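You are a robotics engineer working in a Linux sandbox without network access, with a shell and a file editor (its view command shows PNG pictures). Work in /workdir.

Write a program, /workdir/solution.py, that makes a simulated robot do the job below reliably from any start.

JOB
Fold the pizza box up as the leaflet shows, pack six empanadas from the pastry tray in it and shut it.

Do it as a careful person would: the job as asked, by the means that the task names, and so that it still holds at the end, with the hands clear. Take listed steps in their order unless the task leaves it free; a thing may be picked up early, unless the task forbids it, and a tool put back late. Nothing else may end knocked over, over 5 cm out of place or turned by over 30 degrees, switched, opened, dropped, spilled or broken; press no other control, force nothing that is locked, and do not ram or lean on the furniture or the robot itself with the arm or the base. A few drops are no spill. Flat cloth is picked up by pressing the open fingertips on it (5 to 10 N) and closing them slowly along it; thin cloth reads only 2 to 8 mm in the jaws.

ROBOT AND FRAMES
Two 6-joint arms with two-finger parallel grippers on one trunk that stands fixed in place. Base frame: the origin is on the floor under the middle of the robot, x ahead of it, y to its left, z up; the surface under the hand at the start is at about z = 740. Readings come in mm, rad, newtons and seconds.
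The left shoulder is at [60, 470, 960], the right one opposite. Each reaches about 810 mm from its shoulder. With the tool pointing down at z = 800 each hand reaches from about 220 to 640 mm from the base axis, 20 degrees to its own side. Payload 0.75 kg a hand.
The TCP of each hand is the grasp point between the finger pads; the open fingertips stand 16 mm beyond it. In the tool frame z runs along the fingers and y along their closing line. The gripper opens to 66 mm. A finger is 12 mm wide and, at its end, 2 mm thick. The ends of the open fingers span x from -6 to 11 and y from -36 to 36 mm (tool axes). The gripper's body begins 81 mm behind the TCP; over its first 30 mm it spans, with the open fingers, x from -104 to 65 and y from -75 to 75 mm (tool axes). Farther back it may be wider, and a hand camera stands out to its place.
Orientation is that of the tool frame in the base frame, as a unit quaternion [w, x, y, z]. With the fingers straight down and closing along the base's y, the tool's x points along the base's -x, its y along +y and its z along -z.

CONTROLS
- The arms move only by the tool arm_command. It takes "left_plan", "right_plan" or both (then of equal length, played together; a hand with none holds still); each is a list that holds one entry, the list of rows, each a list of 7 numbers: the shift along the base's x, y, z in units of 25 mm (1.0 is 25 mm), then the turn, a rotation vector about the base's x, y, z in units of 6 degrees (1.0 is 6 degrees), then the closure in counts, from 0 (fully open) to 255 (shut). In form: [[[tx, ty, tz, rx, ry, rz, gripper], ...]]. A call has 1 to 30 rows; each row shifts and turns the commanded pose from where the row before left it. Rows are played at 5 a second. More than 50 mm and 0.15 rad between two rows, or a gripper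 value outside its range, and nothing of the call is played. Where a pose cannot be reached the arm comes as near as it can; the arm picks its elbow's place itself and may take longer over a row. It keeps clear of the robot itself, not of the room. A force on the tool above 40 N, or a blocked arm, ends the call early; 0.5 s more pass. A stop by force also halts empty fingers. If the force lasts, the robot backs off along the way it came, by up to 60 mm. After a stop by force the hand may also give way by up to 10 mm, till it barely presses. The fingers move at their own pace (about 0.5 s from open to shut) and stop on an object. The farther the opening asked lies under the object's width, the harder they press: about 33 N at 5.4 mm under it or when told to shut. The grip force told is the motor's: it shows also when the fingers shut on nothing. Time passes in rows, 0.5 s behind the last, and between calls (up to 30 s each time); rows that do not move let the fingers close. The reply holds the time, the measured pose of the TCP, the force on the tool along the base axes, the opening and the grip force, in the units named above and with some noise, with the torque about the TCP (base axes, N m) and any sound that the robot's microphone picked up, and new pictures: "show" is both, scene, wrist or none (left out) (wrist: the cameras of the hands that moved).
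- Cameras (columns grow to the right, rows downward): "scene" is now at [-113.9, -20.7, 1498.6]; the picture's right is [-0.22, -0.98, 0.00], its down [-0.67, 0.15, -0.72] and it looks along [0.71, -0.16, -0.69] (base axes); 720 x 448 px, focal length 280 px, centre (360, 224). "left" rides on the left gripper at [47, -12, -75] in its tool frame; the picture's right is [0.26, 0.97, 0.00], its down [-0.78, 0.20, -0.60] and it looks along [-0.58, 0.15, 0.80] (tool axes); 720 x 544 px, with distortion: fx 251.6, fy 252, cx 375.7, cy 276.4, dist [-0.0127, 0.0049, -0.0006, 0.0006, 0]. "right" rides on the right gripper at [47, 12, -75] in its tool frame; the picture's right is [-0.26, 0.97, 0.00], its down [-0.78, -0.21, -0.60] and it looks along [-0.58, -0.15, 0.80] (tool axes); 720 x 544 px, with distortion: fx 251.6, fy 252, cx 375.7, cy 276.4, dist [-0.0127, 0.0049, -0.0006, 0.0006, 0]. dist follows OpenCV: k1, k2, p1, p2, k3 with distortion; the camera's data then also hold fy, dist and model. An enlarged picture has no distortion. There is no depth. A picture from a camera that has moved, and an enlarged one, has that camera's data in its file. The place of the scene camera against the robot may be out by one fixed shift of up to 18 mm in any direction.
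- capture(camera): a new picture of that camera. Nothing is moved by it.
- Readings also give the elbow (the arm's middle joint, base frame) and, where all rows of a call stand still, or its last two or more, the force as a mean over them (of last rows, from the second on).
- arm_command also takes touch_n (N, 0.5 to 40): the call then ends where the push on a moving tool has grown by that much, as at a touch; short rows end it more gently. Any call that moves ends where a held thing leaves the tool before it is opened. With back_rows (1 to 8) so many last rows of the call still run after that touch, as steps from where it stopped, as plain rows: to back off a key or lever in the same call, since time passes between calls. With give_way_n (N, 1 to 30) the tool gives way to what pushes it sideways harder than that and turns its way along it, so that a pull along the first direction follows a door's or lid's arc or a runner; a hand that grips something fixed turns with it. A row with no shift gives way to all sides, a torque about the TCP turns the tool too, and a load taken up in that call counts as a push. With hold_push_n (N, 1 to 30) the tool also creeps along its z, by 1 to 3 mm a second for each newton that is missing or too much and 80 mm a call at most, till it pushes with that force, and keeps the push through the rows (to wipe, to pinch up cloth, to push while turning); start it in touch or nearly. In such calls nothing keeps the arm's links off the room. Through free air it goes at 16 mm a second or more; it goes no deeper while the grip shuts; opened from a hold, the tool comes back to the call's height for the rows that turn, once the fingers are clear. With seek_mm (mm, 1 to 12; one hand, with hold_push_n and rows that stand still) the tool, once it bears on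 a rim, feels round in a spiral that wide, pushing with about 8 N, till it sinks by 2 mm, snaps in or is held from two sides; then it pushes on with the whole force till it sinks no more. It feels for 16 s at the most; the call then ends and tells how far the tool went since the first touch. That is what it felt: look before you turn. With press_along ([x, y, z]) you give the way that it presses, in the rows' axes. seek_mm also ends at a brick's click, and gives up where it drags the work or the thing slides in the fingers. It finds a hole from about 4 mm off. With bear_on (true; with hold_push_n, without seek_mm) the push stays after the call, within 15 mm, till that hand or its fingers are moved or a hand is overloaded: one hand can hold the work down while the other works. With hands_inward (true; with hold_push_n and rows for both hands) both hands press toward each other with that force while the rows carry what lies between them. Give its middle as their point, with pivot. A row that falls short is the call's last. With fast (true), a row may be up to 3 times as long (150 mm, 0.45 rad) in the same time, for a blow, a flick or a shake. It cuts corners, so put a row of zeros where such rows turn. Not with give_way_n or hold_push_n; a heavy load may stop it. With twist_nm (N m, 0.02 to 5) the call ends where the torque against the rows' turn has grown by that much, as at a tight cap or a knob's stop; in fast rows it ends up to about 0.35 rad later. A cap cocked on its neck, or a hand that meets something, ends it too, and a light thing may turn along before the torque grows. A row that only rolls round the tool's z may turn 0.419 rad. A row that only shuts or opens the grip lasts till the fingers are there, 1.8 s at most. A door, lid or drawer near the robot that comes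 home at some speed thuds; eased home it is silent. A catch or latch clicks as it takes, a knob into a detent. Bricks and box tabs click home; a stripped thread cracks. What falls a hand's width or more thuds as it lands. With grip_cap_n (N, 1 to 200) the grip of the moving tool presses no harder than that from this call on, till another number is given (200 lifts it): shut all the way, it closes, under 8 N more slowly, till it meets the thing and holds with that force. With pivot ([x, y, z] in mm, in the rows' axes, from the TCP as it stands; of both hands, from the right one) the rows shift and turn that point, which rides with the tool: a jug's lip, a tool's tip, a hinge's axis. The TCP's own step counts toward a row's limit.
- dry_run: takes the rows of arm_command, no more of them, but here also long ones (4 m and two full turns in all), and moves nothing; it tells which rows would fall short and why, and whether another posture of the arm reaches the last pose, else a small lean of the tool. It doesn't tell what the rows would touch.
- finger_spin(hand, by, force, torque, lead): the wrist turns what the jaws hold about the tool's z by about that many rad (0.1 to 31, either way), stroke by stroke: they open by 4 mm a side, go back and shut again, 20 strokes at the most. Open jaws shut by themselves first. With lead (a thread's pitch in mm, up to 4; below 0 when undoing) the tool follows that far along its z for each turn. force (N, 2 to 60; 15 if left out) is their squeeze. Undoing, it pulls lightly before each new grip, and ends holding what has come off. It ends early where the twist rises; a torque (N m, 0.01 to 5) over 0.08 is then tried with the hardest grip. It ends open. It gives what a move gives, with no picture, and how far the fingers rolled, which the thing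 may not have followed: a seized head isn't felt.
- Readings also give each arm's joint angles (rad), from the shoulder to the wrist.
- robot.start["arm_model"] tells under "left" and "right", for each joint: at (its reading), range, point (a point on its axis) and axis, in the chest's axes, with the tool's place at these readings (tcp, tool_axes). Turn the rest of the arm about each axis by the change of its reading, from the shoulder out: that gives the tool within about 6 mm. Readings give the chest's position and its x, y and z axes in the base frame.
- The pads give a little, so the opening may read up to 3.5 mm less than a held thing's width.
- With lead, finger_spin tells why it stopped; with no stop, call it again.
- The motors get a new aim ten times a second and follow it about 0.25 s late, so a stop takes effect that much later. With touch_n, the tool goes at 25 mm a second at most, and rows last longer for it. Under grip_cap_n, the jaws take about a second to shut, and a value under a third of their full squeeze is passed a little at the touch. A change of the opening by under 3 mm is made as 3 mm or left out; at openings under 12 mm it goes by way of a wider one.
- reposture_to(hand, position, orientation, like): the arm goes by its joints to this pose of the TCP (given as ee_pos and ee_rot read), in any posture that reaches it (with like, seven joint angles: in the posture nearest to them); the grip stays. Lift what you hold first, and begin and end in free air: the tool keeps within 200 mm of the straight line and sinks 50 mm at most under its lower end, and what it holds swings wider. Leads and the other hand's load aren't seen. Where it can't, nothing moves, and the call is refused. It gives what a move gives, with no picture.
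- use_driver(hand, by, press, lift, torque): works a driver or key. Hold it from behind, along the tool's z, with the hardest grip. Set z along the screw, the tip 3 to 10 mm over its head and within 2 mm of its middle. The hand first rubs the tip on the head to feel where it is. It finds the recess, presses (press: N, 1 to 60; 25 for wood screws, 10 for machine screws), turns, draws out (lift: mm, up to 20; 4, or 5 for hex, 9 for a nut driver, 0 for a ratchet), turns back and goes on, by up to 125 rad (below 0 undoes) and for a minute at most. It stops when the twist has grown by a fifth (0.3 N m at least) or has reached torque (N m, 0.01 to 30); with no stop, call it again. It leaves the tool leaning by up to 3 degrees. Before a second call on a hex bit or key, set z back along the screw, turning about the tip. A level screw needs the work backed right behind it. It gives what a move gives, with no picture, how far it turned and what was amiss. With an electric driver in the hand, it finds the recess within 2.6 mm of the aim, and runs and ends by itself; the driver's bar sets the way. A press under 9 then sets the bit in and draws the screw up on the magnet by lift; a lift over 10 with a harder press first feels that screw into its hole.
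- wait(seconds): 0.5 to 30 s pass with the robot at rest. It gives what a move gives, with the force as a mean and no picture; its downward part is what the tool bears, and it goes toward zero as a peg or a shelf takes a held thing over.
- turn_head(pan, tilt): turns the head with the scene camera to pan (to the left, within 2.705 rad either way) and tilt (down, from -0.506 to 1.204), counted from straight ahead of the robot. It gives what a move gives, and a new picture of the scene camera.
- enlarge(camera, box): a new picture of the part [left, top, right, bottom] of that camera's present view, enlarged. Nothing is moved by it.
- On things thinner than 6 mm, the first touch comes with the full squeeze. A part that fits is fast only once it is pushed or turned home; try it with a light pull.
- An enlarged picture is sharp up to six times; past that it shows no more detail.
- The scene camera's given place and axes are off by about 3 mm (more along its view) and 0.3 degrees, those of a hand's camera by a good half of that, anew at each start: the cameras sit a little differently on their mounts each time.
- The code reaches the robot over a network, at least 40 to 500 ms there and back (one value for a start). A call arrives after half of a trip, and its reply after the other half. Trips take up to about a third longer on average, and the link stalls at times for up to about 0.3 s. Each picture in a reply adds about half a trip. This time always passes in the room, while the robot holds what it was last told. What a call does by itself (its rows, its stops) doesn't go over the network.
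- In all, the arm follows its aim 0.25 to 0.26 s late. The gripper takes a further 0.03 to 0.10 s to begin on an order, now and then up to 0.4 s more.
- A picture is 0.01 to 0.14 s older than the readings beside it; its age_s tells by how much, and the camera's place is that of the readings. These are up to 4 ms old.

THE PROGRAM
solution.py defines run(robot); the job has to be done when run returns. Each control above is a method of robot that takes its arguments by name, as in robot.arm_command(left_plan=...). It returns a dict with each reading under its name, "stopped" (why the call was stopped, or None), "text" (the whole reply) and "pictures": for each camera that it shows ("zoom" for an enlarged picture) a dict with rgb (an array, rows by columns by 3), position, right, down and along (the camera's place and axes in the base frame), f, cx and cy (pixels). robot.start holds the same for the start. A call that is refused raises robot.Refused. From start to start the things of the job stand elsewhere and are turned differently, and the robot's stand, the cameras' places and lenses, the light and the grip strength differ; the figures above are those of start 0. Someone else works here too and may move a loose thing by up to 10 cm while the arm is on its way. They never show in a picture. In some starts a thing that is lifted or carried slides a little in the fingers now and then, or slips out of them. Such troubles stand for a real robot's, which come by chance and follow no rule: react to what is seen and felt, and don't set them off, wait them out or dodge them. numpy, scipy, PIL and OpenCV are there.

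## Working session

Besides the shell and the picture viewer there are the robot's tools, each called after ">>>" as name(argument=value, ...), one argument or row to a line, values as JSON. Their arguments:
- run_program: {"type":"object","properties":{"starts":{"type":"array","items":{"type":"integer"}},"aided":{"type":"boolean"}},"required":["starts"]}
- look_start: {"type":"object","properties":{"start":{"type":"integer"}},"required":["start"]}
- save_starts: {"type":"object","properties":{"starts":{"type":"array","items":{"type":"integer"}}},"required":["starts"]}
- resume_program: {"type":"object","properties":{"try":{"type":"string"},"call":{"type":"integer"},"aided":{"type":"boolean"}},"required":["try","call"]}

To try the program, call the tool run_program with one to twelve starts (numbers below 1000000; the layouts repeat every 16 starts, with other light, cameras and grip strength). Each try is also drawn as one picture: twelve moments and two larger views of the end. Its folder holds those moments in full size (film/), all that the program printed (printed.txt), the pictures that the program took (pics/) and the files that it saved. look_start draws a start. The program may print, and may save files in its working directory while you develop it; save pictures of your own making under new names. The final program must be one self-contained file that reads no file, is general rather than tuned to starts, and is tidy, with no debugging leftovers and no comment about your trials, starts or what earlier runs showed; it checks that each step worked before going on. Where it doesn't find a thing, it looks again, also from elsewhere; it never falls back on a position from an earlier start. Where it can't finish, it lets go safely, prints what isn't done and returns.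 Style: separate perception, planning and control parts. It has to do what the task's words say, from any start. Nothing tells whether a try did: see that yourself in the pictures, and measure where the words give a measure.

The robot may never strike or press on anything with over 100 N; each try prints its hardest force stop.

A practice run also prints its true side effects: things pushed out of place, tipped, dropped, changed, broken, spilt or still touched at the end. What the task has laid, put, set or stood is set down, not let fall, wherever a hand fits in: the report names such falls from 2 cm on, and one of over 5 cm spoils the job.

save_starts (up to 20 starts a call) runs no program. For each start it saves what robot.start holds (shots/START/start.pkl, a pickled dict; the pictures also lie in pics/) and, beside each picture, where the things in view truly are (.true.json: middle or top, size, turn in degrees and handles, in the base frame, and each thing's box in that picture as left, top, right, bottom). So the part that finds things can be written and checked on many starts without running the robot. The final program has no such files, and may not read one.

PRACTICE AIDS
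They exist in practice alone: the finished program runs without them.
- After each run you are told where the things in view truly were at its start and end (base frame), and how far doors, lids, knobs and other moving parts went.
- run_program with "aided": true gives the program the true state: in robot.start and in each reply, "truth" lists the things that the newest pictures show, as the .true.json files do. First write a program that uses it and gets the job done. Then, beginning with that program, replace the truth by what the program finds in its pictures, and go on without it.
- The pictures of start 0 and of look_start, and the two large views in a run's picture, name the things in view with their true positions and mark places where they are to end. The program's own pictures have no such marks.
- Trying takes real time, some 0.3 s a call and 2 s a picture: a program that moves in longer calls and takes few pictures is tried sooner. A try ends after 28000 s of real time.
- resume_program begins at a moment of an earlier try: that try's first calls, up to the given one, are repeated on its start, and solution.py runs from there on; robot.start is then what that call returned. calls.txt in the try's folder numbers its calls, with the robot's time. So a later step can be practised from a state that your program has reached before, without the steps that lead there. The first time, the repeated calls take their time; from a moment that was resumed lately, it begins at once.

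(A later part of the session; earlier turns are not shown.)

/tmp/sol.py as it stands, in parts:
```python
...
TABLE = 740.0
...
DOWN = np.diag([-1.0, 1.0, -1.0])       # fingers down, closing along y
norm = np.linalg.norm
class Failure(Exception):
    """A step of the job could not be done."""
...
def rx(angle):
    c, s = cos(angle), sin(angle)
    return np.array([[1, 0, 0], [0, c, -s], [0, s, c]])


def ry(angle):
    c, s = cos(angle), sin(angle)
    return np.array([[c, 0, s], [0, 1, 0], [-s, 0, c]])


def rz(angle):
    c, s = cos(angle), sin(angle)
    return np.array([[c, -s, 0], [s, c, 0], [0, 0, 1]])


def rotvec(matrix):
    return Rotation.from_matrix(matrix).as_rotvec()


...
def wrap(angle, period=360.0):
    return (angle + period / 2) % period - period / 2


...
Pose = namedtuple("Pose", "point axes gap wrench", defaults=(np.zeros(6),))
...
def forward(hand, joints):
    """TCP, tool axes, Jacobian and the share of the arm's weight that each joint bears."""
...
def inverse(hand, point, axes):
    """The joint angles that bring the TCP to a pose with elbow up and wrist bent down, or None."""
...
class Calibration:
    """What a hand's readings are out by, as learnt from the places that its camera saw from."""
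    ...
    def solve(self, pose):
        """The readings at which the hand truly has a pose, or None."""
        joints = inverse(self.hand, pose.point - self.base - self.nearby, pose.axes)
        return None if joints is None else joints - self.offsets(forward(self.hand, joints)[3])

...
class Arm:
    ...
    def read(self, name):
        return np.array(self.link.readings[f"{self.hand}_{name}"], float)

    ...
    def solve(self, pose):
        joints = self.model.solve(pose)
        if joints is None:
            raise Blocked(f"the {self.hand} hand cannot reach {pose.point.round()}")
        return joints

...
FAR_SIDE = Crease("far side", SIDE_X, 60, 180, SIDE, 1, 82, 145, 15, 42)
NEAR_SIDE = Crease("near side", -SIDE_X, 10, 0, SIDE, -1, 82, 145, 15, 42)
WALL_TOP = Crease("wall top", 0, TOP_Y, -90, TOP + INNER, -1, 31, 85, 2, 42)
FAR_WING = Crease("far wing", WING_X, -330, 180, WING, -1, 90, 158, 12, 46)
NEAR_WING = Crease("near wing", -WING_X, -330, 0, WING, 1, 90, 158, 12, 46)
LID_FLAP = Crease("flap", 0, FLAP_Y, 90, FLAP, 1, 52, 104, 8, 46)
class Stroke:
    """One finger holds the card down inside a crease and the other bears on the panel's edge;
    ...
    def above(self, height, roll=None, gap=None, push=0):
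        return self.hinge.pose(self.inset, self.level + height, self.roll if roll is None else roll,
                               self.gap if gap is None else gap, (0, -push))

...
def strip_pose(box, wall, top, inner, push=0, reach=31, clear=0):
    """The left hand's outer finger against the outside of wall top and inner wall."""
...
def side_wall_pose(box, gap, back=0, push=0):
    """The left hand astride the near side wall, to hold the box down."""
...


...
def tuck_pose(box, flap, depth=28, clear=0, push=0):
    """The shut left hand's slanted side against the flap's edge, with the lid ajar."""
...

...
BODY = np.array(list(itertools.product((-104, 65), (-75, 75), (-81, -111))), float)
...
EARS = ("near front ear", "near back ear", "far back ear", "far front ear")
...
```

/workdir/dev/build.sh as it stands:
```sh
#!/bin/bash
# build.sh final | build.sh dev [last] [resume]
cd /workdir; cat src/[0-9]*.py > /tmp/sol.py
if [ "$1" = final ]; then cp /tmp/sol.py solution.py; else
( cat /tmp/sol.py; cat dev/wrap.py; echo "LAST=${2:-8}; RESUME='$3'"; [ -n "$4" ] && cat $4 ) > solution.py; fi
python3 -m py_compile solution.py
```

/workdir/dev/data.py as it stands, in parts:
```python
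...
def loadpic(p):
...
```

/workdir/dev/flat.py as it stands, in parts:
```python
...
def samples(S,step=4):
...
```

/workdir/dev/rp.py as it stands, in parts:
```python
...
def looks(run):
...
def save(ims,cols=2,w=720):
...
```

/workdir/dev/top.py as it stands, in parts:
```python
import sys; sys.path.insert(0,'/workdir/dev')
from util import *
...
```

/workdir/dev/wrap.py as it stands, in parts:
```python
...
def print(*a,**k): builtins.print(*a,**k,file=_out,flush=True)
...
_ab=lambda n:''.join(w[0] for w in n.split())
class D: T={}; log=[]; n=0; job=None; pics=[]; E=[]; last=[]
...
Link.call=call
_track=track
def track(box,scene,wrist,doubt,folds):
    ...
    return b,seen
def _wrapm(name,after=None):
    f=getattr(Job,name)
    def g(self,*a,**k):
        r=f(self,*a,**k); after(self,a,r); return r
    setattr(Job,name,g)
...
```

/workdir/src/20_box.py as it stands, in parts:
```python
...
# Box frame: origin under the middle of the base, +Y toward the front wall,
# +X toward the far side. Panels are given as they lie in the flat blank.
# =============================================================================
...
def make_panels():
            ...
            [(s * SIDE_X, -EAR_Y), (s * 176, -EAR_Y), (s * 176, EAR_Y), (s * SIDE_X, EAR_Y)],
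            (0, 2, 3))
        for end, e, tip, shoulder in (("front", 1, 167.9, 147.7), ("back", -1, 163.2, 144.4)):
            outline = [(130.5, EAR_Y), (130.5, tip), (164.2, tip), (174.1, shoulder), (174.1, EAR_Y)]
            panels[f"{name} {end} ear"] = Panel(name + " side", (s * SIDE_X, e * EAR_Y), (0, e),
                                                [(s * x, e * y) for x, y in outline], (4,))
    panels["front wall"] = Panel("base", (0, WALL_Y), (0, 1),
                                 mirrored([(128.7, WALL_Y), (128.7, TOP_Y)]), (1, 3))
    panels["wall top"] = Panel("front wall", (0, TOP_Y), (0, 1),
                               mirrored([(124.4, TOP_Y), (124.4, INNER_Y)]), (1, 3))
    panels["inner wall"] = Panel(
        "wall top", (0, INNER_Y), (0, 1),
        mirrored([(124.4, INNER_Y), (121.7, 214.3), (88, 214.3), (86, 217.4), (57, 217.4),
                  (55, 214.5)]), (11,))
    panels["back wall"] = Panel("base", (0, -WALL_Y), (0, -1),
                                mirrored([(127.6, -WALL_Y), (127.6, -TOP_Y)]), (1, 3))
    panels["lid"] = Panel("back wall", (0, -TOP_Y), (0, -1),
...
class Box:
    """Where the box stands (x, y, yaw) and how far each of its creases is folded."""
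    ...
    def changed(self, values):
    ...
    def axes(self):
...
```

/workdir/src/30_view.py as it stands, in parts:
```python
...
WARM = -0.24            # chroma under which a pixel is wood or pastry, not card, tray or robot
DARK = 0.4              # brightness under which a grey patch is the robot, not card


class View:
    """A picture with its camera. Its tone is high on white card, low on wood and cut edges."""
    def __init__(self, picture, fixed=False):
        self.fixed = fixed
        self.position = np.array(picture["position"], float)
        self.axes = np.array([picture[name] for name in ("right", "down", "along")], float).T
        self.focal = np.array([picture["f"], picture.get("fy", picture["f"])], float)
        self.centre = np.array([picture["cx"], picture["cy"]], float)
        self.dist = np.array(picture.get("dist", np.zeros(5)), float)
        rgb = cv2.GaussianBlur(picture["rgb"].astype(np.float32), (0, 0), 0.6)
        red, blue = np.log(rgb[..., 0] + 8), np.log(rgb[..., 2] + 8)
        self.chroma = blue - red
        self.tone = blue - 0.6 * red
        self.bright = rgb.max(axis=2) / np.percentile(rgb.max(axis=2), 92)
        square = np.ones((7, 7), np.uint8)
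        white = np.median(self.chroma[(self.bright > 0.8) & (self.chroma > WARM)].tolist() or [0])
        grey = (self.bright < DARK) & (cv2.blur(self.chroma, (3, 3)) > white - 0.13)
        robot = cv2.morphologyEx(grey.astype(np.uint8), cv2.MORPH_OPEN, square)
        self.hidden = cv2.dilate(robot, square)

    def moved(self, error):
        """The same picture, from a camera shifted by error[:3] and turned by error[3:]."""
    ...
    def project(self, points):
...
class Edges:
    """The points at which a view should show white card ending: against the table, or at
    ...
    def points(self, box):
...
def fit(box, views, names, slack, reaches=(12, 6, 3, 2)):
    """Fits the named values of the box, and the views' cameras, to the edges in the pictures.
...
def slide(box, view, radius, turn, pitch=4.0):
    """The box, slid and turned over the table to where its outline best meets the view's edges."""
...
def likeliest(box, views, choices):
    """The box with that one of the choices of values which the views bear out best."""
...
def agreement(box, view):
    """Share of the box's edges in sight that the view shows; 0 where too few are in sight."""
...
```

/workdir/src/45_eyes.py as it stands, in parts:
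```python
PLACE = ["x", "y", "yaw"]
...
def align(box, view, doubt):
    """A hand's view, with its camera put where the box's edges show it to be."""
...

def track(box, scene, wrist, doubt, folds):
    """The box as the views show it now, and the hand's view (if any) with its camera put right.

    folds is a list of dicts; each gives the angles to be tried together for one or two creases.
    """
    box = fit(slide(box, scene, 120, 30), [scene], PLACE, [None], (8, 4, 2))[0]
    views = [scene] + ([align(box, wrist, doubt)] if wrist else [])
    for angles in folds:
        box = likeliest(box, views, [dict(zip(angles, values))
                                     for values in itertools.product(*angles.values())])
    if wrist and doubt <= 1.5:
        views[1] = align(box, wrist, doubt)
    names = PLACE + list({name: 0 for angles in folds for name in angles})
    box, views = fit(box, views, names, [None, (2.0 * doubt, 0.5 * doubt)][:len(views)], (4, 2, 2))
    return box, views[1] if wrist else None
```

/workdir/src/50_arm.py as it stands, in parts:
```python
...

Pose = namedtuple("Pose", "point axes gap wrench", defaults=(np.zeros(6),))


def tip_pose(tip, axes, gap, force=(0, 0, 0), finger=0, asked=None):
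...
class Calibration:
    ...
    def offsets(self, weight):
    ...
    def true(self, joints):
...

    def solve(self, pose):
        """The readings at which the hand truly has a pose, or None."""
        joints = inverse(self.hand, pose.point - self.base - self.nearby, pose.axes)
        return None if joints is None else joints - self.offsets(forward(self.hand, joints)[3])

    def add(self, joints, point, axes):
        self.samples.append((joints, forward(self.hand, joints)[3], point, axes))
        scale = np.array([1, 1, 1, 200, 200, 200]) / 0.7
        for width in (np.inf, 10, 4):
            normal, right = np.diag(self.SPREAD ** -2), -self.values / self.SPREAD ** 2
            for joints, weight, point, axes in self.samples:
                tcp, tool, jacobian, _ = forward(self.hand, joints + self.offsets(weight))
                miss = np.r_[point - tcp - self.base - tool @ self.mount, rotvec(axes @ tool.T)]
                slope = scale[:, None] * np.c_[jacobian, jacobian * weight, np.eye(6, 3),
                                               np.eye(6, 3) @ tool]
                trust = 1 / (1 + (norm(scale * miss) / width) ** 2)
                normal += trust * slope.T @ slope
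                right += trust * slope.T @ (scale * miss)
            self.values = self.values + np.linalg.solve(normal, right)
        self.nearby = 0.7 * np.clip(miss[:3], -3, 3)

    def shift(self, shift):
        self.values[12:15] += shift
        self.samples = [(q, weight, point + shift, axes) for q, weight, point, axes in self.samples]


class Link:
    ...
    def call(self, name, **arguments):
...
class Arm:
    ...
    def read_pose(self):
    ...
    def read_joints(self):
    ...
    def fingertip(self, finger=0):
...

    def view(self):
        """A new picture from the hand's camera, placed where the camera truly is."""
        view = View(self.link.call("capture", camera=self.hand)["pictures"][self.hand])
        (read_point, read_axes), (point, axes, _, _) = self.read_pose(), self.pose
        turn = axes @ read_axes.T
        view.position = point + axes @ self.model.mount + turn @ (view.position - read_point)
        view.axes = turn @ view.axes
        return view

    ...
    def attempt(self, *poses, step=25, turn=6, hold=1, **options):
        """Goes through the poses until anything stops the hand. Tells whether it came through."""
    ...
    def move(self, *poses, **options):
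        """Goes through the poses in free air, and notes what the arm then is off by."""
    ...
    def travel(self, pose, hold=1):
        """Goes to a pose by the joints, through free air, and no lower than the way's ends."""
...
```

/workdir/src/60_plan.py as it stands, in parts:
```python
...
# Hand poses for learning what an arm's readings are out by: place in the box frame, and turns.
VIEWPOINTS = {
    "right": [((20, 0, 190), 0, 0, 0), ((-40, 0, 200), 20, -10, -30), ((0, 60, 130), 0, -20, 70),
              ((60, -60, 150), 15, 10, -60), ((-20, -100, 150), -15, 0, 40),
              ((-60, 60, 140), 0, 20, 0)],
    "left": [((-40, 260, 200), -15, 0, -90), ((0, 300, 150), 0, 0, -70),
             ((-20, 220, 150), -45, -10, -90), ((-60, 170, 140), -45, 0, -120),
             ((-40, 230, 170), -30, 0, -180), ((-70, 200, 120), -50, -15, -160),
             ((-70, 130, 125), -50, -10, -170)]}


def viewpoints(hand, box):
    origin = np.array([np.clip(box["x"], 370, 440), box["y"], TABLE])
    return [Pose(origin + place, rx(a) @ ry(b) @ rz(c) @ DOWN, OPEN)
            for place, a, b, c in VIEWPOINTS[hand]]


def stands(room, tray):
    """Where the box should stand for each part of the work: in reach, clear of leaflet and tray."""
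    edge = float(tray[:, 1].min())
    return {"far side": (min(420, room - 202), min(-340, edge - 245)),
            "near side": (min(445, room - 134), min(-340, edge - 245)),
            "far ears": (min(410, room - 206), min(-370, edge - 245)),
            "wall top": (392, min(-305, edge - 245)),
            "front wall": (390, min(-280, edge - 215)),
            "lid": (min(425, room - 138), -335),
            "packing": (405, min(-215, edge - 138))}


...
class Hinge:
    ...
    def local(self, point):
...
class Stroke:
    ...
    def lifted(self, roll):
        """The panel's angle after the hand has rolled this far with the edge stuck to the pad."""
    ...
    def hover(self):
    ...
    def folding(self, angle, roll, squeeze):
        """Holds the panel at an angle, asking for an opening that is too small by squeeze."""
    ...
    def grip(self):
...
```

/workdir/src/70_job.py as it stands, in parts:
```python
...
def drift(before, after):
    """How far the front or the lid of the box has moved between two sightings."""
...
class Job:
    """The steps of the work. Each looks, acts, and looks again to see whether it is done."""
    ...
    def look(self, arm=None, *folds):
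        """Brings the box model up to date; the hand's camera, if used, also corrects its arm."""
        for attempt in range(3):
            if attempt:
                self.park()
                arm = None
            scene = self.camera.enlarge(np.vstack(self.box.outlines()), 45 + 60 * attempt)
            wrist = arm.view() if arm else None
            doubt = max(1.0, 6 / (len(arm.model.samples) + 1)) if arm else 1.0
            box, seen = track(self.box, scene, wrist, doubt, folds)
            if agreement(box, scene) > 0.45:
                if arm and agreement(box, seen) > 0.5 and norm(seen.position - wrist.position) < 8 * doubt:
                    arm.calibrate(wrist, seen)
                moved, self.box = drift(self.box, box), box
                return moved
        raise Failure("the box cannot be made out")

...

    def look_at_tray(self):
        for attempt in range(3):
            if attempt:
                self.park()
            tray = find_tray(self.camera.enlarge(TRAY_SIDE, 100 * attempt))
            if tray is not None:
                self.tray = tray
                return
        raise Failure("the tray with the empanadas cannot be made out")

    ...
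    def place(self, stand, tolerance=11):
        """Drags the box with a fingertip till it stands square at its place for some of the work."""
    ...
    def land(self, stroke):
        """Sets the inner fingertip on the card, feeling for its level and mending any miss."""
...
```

View /workdir/v/s.png

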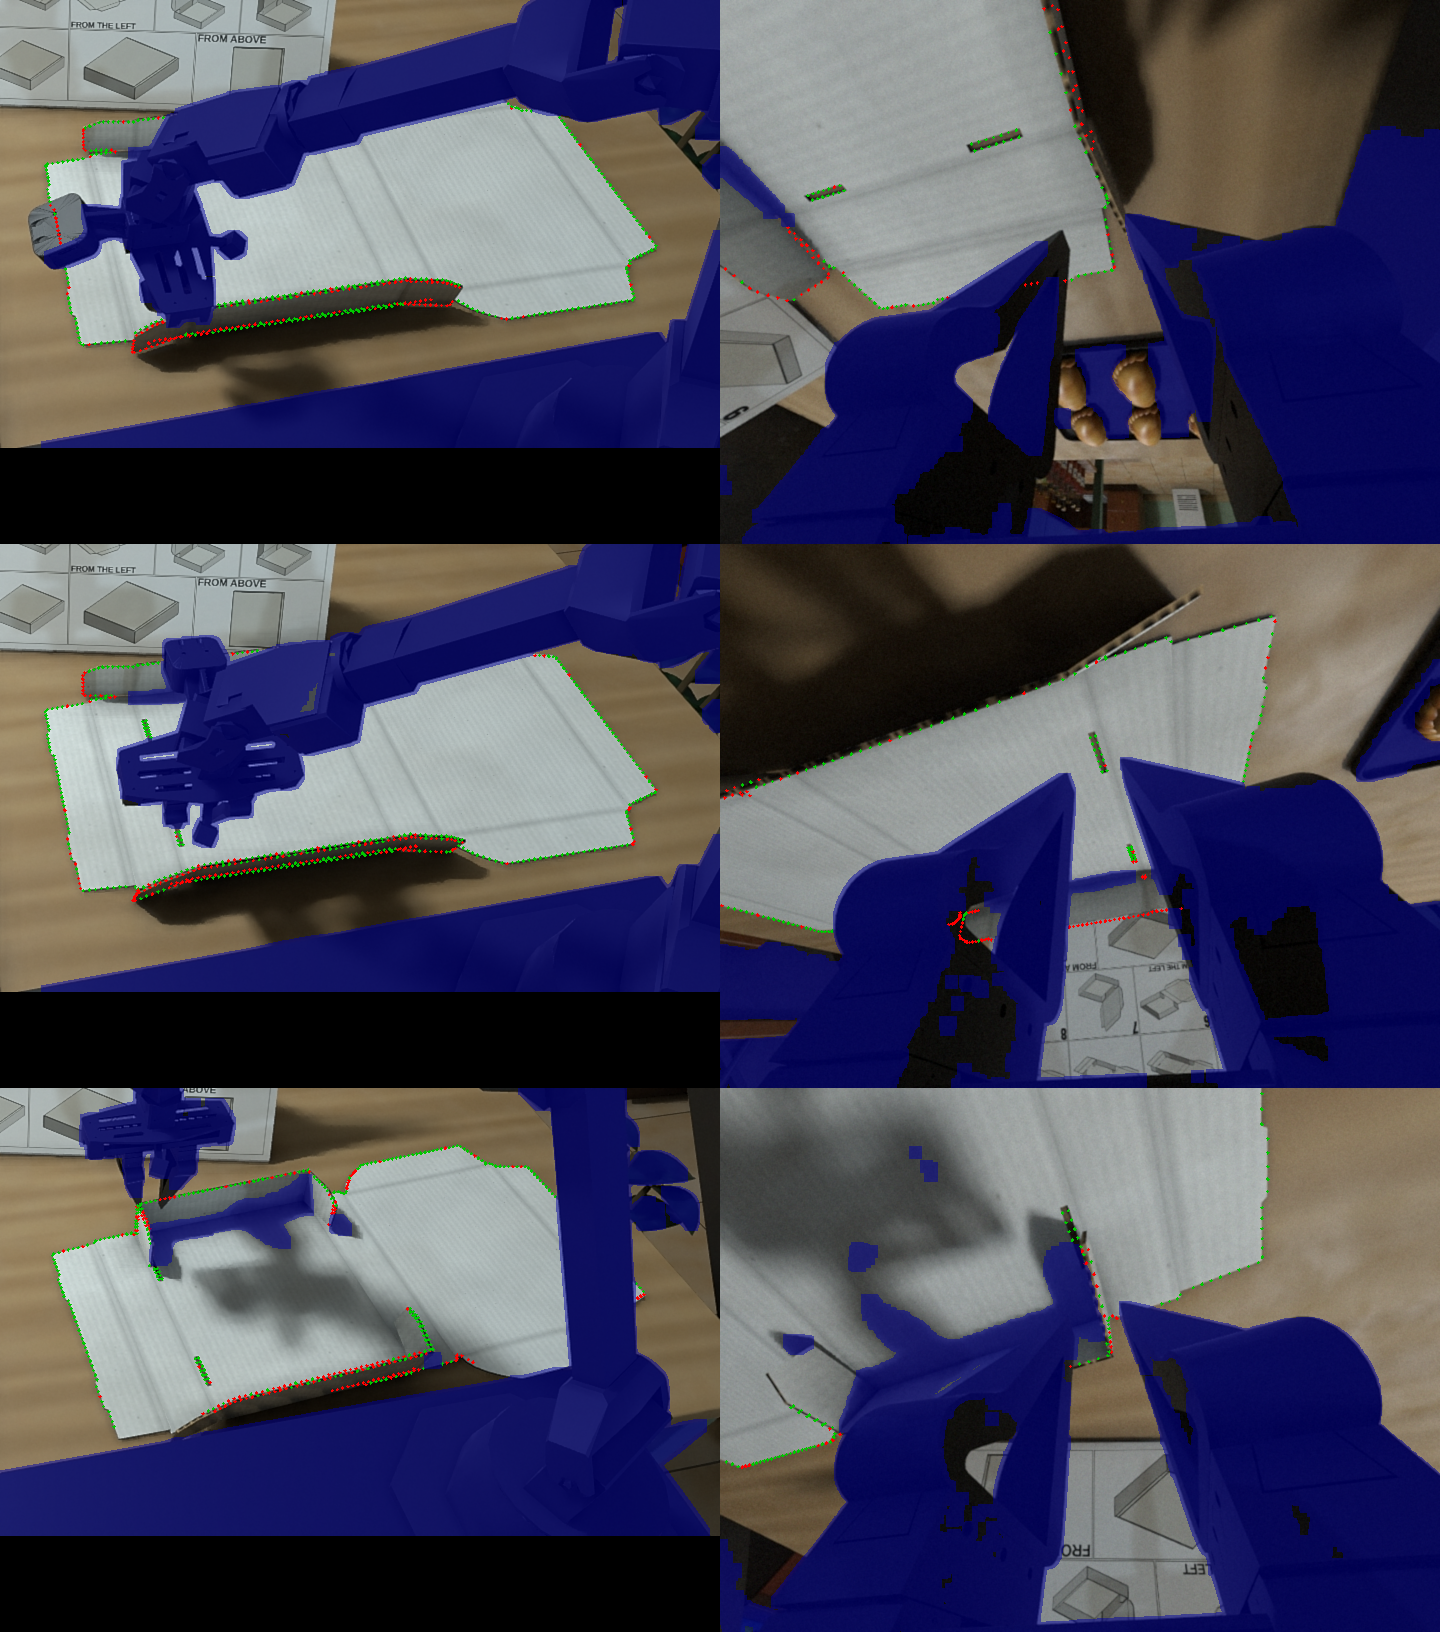

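```bash
cd /workdir; python3 - <<'E'
s=open('src/30_view.py').read()
s=s.replace('''        grey = (self.bright < DARK) & (cv2.blur(self.chroma, (3, 3)) > white - 0.13)
''','''        grey = cv2.blur(self.chroma, (5, 5)) - white > np.interp(self.bright, *ROBOT_CHROMA)
''')
s=s.replace('''DARK = 0.4              # brightness under which a grey patch is the robot, not card
''','''ROBOT_CHROMA = ((0.15, 0.25, 0.33, 0.5, 0.55), (-0.36, -0.13, -0.02, 0.03, 1))  # least, by brightness
''')
open('src/30_view.py','w').write(s)
E
cat > /tmp/a.py <<'E'
import sys; sys.path.insert(0,'/workdir/dev')
from rp import *
fs=[f'runs/057_start9/pics/'+f for f in sorted(__import__('os').listdir('runs/057_start9/pics')) if f.endswith('png')][100:150:9]
fs+=[f'shots/{k}/pics/000_{c}.png' for k,c in ((4,'scene'),(4,'right'),(7,'scene'),(11,'left'),(13,'scene'),(14,'right'))]
ims=[]
for f in fs:
    f=f if __import__('os').path.exists(f) else glob.glob(f.replace('000_','*'))[0]
    c=loadpic(f); v=View(c); im=np.ascontiguousarray(c['rgb'][...,::-1]); im[v.hidden>0]=im[v.hidden>0]//2+np.array([80,0,0],np.uint8); ims.append(im)
save(ims,4,380)
E
ls shots/4 shots/4/pics; python3 /tmp/a.py
```

```text
shots/4:
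pics
start.pkl

shots/4/pics:
000_left.json
000_left.png
000_left.true.json
000_right.json
000_right.png
000_right.true.json
000_scene.json
000_scene.png
000_scene.true.json
```

View /workdir/v/s.png

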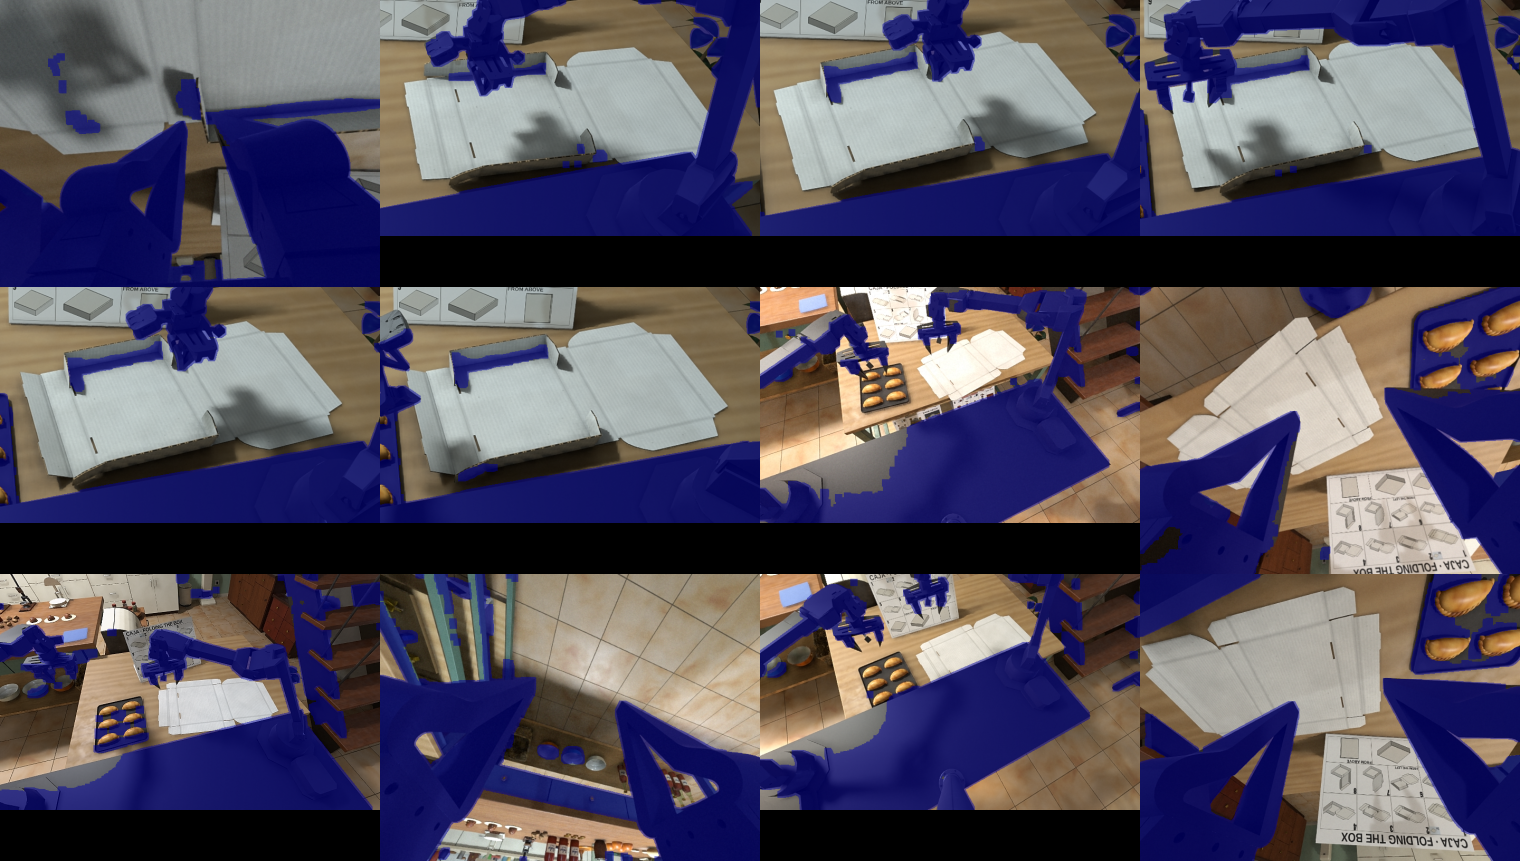

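```bash
cd /workdir; cat > dev/t8.py <<'E'
from rp import *
rng=np.random.default_rng(0)
L=looks('057_start9')
def template(hand):
    l=L[16] if hand=='right' else L[517]; c=loadpic(l.wf); v=View(c); r=l.log[l.n-1][2]
    R=Rotation.from_quat(np.roll(r[hand+'_ee_rot'],-1)).as_matrix(); p=np.array(r[hand+'_ee_pos'])
    h=v.hidden.copy(); h[:200]=0; h=cv2.morphologyEx(h,cv2.MORPH_CLOSE,np.ones((61,61),np.uint8)); h[440:]=1; v.hidden=h
    return v,R.T@(v.position-p),R.T@v.axes
def info(box,T,pose):
    v=copy.copy(T[0]); v.position=pose.point+pose.axes@T[1]; v.axes=pose.axes@T[2]
    e=Edges(box,v); P=e.points(box)
    if len(P)<60: return None,0
    J=np.stack([np.sum((v.moved(.01*u).project(P)-e.pixels)*e.normal,1)/.01 for u in np.eye(6)],1)
    return J.T@J*.2,len(P)
def slope(hand,q):
    tcp,tool,J,w=forward(hand,q); return np.c_[J,J*w,np.eye(6,3),np.eye(6,3)@tool]
def design(hand,box,lo,hi,work,n,boxes):
    T=template(hand); C=[]
    for i in range(2500):
        c=np.round(rng.uniform(lo,hi)/5)*5; place=c[:3]; R=rx(c[3])@ry(c[4])@rz(c[5])@DOWN; ok=True
        for bx,by in boxes:
            p=np.array([bx,by,TABLE])+place; q=inverse(hand,p,R); body=p+BODY@R.T
            if q is None or q[2]<.75 or q[2]>2.5 or q[4]<.3 or q[4]>1.9 or abs(q[[3,5]]).max()>2.5 or p[0]<290 or body[:,0].min()<200 or body[:,0].max()>bx+150 or body[:,2].min()<TABLE+120: ok=False
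        if not ok: continue
        pose=Pose(box.origin+place,R,66); I,k=info(box,T,pose)
        if I is None: continue
        cov=np.linalg.inv(I+1e-6*np.eye(6)); s=np.sqrt(np.linalg.eigvalsh(cov[:3,:3]).max())
        if s>1.3: continue
        cov=cov+np.diag([.6,.6,.6,.15,.15,.15])**2; D=np.diag([1,1,1,57.3,57.3,57.3]); A=D@slope(hand,inverse(hand,pose.point,R))
        C.append((c,A.T@np.linalg.inv(cov)@A,s,k,inverse(hand,pose.point,R)))
    W=[]
    for p in work:
        q=inverse(hand,p.point,p.axes)
        if q is None: print('no ik',p.point); continue
        A=slope(hand,q); A[:,15:]=0; W.append(np.diag([1,1,1,200,200,200])@A)
    W=np.vstack(W); cost=lambda N:np.sqrt(np.trace(W@np.linalg.solve(N,W.T))/len(W)*6)
    N0=np.diag(Calibration.SPREAD**-2.); ch=[]
    for it in range(3*n):
        if len(ch)==n: ch.pop(0)
        N=N0+sum(C[i][1] for i in ch); ch.append(min((i for i in range(len(C)) if i not in ch),key=lambda i:cost(N+C[i][1])))
    print(hand,len(C),cost(N0+sum(C[i][1] for i in ch)))
    ch.sort(key=lambda i:C[i][0][5])
    for i in ch: print(C[i][0].astype(int).tolist(),round(C[i][2],2),C[i][3],np.degrees(C[i][4]).round())
box=Box(405,-320,0)
work=[Stroke(box,c,100).above(0,r) for c in (FAR_SIDE,NEAR_SIDE,WALL_TOP,FAR_WING,NEAR_WING,LID_FLAP) for r in (0,0,30)]
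design('right',box,[-100,-200,110,-30,-25,-120],[70,120,300,30,35,120],work,7,[(370,-290),(440,-345),(370,-345),(440,-290)])
box=Box(390,-280,0).changed({**dict.fromkeys(('far side','near side',*EARS),84),'wall top':35})
work=[strip_pose(box,*a) for a in ((0,40,0),(40,62,0),(91,90,0))]+[side_wall_pose(box,20),tuck_pose(Box(405,-215,0),60)]
design('left',box,[-90,80,100,-55,-25,-200],[40,330,280,10,25,-40],work,7,[(380,-275),(400,-300)])
E
cd dev; time python3 t8.py
```

```text
Traceback (most recent call last):
  File "/workdir/dev/t8.py", line 46, in <module>
    design('right',box,[-100,-200,110,-30,-25,-120],[70,120,300,30,35,120],work,7,[(370,-290),(440,-345),(370,-345),(440,-290)])
    ~~~~~~^^^^^^^^^^^^^^^^^^^^^^^^^^^^^^^^^^^^^^^^^^^^^^^^^^^^^^^^^^^^^^^^^^^^^^^^^^^^^^^^^^^^^^^^^^^^^^^^^^^^^^^^^^^^^^^^^^^^^^
  File "/workdir/dev/t8.py", line 18, in design
    T=template(hand); C=[]
  File "/workdir/dev/t8.py", line 6, in template
    R=Rotation.from_quat(np.roll(r[hand+'_ee_rot'],-1)).as_matrix(); p=np.array(r[hand+'_ee_pos'])
                                 ~^^^^^^^^^^^^^^^^
KeyError: 'right_ee_rot'

real	0m0.514s
user	0m0.669s
sys	0m0.041s
```

```bash
cd /workdir/dev; sed -i 's/r=l.log\[l.n-1\]\[2\]/r=l.log[l.n-3][2]/' t8.py; time python3 t8.py
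```

```text
right 123 1.6740036626457593
[60, -190, 125, 15, 0, -85] 1.28 187 [-13.  21. 102.  17.  62.  64.]
[20, -20, 130, 25, -20, -80] 1.28 152 [ 10.   6. 129.  47.  27.  55.]
[40, 60, 120, -30, -20, -35] 1.21 191 [ 44.  28.  97. -39.  66.  93.]
[-65, -190, 230, 5, -5, 0] 1.24 248 [-12. -14. 123.   6.  67. -14.]
[-30, 95, 120, 0, 30, 10] 1.08 214 [31. 34. 84. 15. 88. 17.]
[-80, -120, 110, 30, 20, 35] 1.29 199 [-11.  15. 122.  25.  72. -65.]
[-30, -100, 115, 10, -10, 100] 0.98 210 [   3.    1.  133.   16.   36. -108.]
no ik [ 263.5 -221.3  783.4]
left 175 1.3595377564462912
[-10, 225, 220, -15, -25, -200] 1.02 348 [  64.   39.   56.  -18.   63. -128.]
[-30, 265, 130, -15, -20, -180] 0.93 231 [  62.   35.   79.  -15.   45. -106.]
[0, 230, 150, -50, 20, -125] 0.95 269 [  43.   49.   61.   57.   64. -115.]
[10, 155, 140, -40, -15, -120] 0.68 287 [ 59.  49.  58.  11.  32. -63.]
[-5, 295, 235, -55, -15, -100] 1.13 289 [  47.   16.  103.   71.   21. -104.]
[-80, 170, 105, -25, 0, -50] 0.73 198 [63. 50. 57. 14. 52.  7.]
[-40, 250, 145, -20, 10, -40] 0.97 284 [53. 43. 60. 22. 68.  5.]
real	0m11.904s
user	0m12.067s
sys	0m0.040s
```

```bash
cd /workdir; python3 - <<'E'
s=open('src/50_arm.py').read()
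a=s.index('    def add(self, joints, point, axes):'); b=s.index('    def shift(self, shift):')
s=s[:a]+'''    def camera(self, shot):
        """A hand's picture, with its camera where it truly was as far as is known."""
        point, axes = self.true(shot.joints)
        view = copy.copy(shot.view)
        view.position, view.axes = point + axes @ (self.mount + shot.place), axes @ shot.axes
        return view

    def learn(self, sightings):
        """Takes in pairs of a hand's picture and the view that it turned out to be."""
        for shot, seen in sightings:
            axes = seen.axes @ shot.axes.T
            self.samples.append((shot.joints, forward(self.hand, shot.joints)[3],
                                 seen.position - axes @ shot.place, axes))
        scale, miss = np.array([1, 1, 1, 200, 200, 200]) / 0.7, np.zeros(6)
        for width in (60, 25, 10, 6, 4):
            normal, right = np.diag(self.SPREAD ** -2), -self.values / self.SPREAD ** 2
            for joints, weight, point, axes in self.samples[:7] + self.samples[7:][-25:]:
                tcp, tool, jacobian, _ = forward(self.hand, joints + self.offsets(weight))
                miss = np.r_[point - tcp - self.base - tool @ self.mount, rotvec(axes @ tool.T)]
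                slope = scale[:, None] * np.c_[jacobian, jacobian * weight, np.eye(6, 3),
                                               np.eye(6, 3) @ tool]
                trust = 1 / (1 + (norm(scale * miss) / width) ** 2)
                normal += trust * slope.T @ slope
                right += trust * slope.T @ (scale * miss)
            self.values = self.values + np.linalg.solve(normal, right)
        self.nearby = 0.7 * np.clip(miss[:3], -3, 3) * (len(sightings) == 1)

'''+s[b:]
a=s.index('    def view(self):'); b=s.index('    def solve(self, pose):\n        joints = self.model.solve(pose)')
s=s[:a]+'''    def shoot(self):
        view = View(self.link.call("capture", camera=self.hand)["pictures"][self.hand])
        point, axes = self.read_pose()
        return Shot(view, self.read_joints(), (view.position - point) @ axes, axes.T @ view.axes)

    def view(self):
        return self.model.camera(self.shoot())

    def learn(self, sightings):
        self.model.learn(sightings)
        self.goal = Pose(*self.model.true(self.joints), *self.goal[2:])

'''+s[b:]
s=s.replace('''defaults=(np.zeros(6),))
''','''defaults=(np.zeros(6),))
Shot = namedtuple("Shot", "view joints place axes")     # with the camera's place on the hand
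''')
open('src/50_arm.py','w').write(s)

s=open('src/60_plan.py').read()
a=s.index('VIEWPOINTS = {'); b=s.index('def viewpoints')
s=s[:a]+'''VIEWPOINTS = {
    "right": [((-60, -120, 240), 5, 5, 0), ((-30, -100, 115), 10, -10, 100),
              ((-80, -120, 110), 30, 20, 35), ((-30, 95, 120), 0, 30, 10),
              ((40, 60, 120), -30, -20, -35), ((20, -20, 130), 25, -20, -80),
              ((60, -190, 125), 15, 0, -85)],
    "left": [((-40, 250, 145), -20, 10, -40), ((-80, 170, 125), -25, 0, -50),
             ((-5, 295, 235), -55, -15, -100), ((10, 155, 140), -40, -15, -120),
             ((0, 230, 150), -50, 20, -125), ((-10, 225, 220), -15, -25, -200),
             ((-30, 265, 130), -15, -20, -180)]}


'''+s[b:]
open('src/60_plan.py','w').write(s)

s=open('src/45_eyes.py').read()
a=s.index('def track(')
s=s[:a]+'''def track(box, scene, wrist, folds):
    """The box as the views show it now, and the hand's view (if any) with its camera put right.

    folds is a list of dicts; each gives the angles to be tried together for one or two creases.
    """
    box = fit(slide(box, scene, 120, 30), [scene], PLACE, [None], (8, 4, 2))[0]
    views = [scene] + ([align(box, wrist, 1)] if wrist else [])
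    for angles in folds:
        box = likeliest(box, views, [dict(zip(angles, values))
                                     for values in itertools.product(*angles.values())])
    if wrist and folds:
        views[1] = align(box, wrist, 1)
    names = PLACE + list({name: 0 for angles in folds for name in angles})
    box, views = fit(box, views, names, [None, (2.0, 0.5)][:len(views)], (4, 2, 2))
    return box, views[1] if wrist else None


'''
open('src/45_eyes.py','w').write(s)

s=open('src/70_job.py').read()
a=s.index('            wrist = arm.view() if arm else None'); b=s.index('    def look_at_tray')
s=s[:a]+'''            shot = arm and arm.shoot()
            wrist = arm and arm.model.camera(shot)
            box, seen = track(self.box, scene, wrist, folds)
            if agreement(box, scene) > 0.45:
                if arm and agreement(box, seen) > 0.5 and norm(seen.position - wrist.position) < 8:
                    arm.learn([(shot, seen)])
                moved, self.box = drift(self.box, box), box
                return moved
        raise Failure("the box cannot be made out")

    def calibrate(self, arm):
        """Learns what an arm's readings are out by from its camera's views of the box."""
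        shots = []
        for _ in range(2):
            for pose in viewpoints(arm.hand, self.box):
                if arm.model.solve(pose) is not None:
                    arm.travel(pose, hold=2)
                    shot = arm.shoot()
                    self.look()
                    shots.append((shot, self.box))
            for doubt in (6, 3, 1.5):
                views = [(shot, box, align(box, arm.model.camera(shot), doubt)) for shot, box in shots]
                arm.model.samples = []
                arm.learn([(shot, seen) for shot, box, seen in views if agreement(box, seen) > 0.6])
            if len(arm.model.samples) >= 5:
                return
        raise Failure(f"the {arm.hand} hand's camera does not make out the box")

'''+s[b:]
open('src/70_job.py','w').write(s)

s=open('dev/wrap.py').read()
a=s.index('_track=track'); b=s.index('def _wrapm')
s=s[:a]+'''_track=track; CHEAT=True
def track(box,scene,wrist,folds):
    b,seen=_track(box,scene,wrist,folds); names=list({n:0 for a in folds for n in a})
    e=(np.array([b[k] for k in PLACE])-D.T['pose']) if 'pose' in D.T else ''
    s=' '.join(f"{_ab(n)}={b[n]:.0f}/{D.T.get(n,np.nan):.0f}" for n in names)
    w=f"w{agreement(b,seen):.2f} {seen.position-wrist.position}" if wrist else ''
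    D.pics.append((D.n,dict(box.state),dict(b.state),D.job.camera.error.copy(),wrist and (wrist.position,wrist.axes),dict(D.T),folds,bool(wrist)))
    bad={n:D.T[n] for n in names if n in D.T and abs(b[n]-D.T[n])>7}
    print(f"  look#{D.n} {b['x']:.0f},{b['y']:.0f},{b['yaw']:.0f} e{e} s{agreement(b,scene):.2f}",w,s,'WRONG' if bad else '')
    return (b.changed(bad) if CHEAT else b),seen
_learn=Calibration.learn
def learn(self,S):
    _learn(self,S)
    if len(S)!=1: print('  learn',len(S),[round(float(norm(self.camera(a).position-b.position)),1) for a,b in S])
Calibration.learn=learn
'''+s[b:]
open('dev/wrap.py','w').write(s)
E
cat > dev/x1.py <<'E'

def trial(job,crease,N,cap,r0,r1,rows,tag,sq=8,**kw):
    arm=job.right; job.look(); box=job.box.changed({crease.panel:0.0}); st=Stroke(box,crease,100); st.PUSH=N; st.roll=r0
    job.land(st); f0=arm.read('force')[2]
    ok=arm.attempt(st.above(0,push=N),st.grip(),hold=4,grip_cap_n=cap)
    x,_=st.hinge.local(arm.fingertip(crease.finger)); g0,n0=arm.gap,arm.read('finger_force'); dx=x-st.inset
    if ok and x<st.inset-2.5: st.inset=x; ok=arm.attempt(st.grip(),hold=2)
    rolls=np.linspace(r0,r1,rows+1)[1:]
    if ok: ok=arm.attempt(*[st.folding(st.lifted(r),r,sq) for r in rolls],hold=0,show='wrist')
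    T=D.T.get(crease.panel,np.nan); x1,z1=st.hinge.local(arm.fingertip(crease.finger))
    print(f'{tag} N{N} cap{cap} r0 {r0} r1 {r1} rows {rows}: land F{f0:.0f} lvl {st.level:.1f} dx {dx:.1f} g{g0} n{n0:.0f} -> {"" if ok else "STOP"} phi {T:.1f}/{st.lifted(r1):.0f} g{arm.gap} n{arm.read("finger_force"):.0f} dx {x1-st.inset:.1f} F{arm.read("force")[2]:.0f} #{D.n}')
    arm.attempt(st.above(0,r1,66,10),st.above(10,0,66),hold=0,grip_cap_n=200); arm.move(st.hover(),hold=1,show='wrist'); print('    rest',D.T.get(crease.panel))
def expt(job):
    job.place('far side'); c=FAR_SIDE
    job.right.travel(Stroke(job.box,c,100).hover(),hold=2); job.look(job.right)
    for a in ((21,12,-2.8,3,2),(21,20,-2.8,3,2),(30,25,-2.8,3,2),(21,20,-4.5,3,2),(21,20,-1.2,3,2),(21,12,-2.8,8,3),(21,20,-2.8,8,3),(30,25,-2.8,8,3),(21,20,-2.8,8,2),(21,20,-2.8,8,8),(21,20,-1.2,8,3),(21,20,-4.5,8,3)):
        trial(job,c,*a,'T')
Job.steps=lambda self:[('survey',self.survey),('x',lambda:expt(self))]
E
bash dev/build.sh dev 1 '' dev/x1.py
```

```text
(no output)
```

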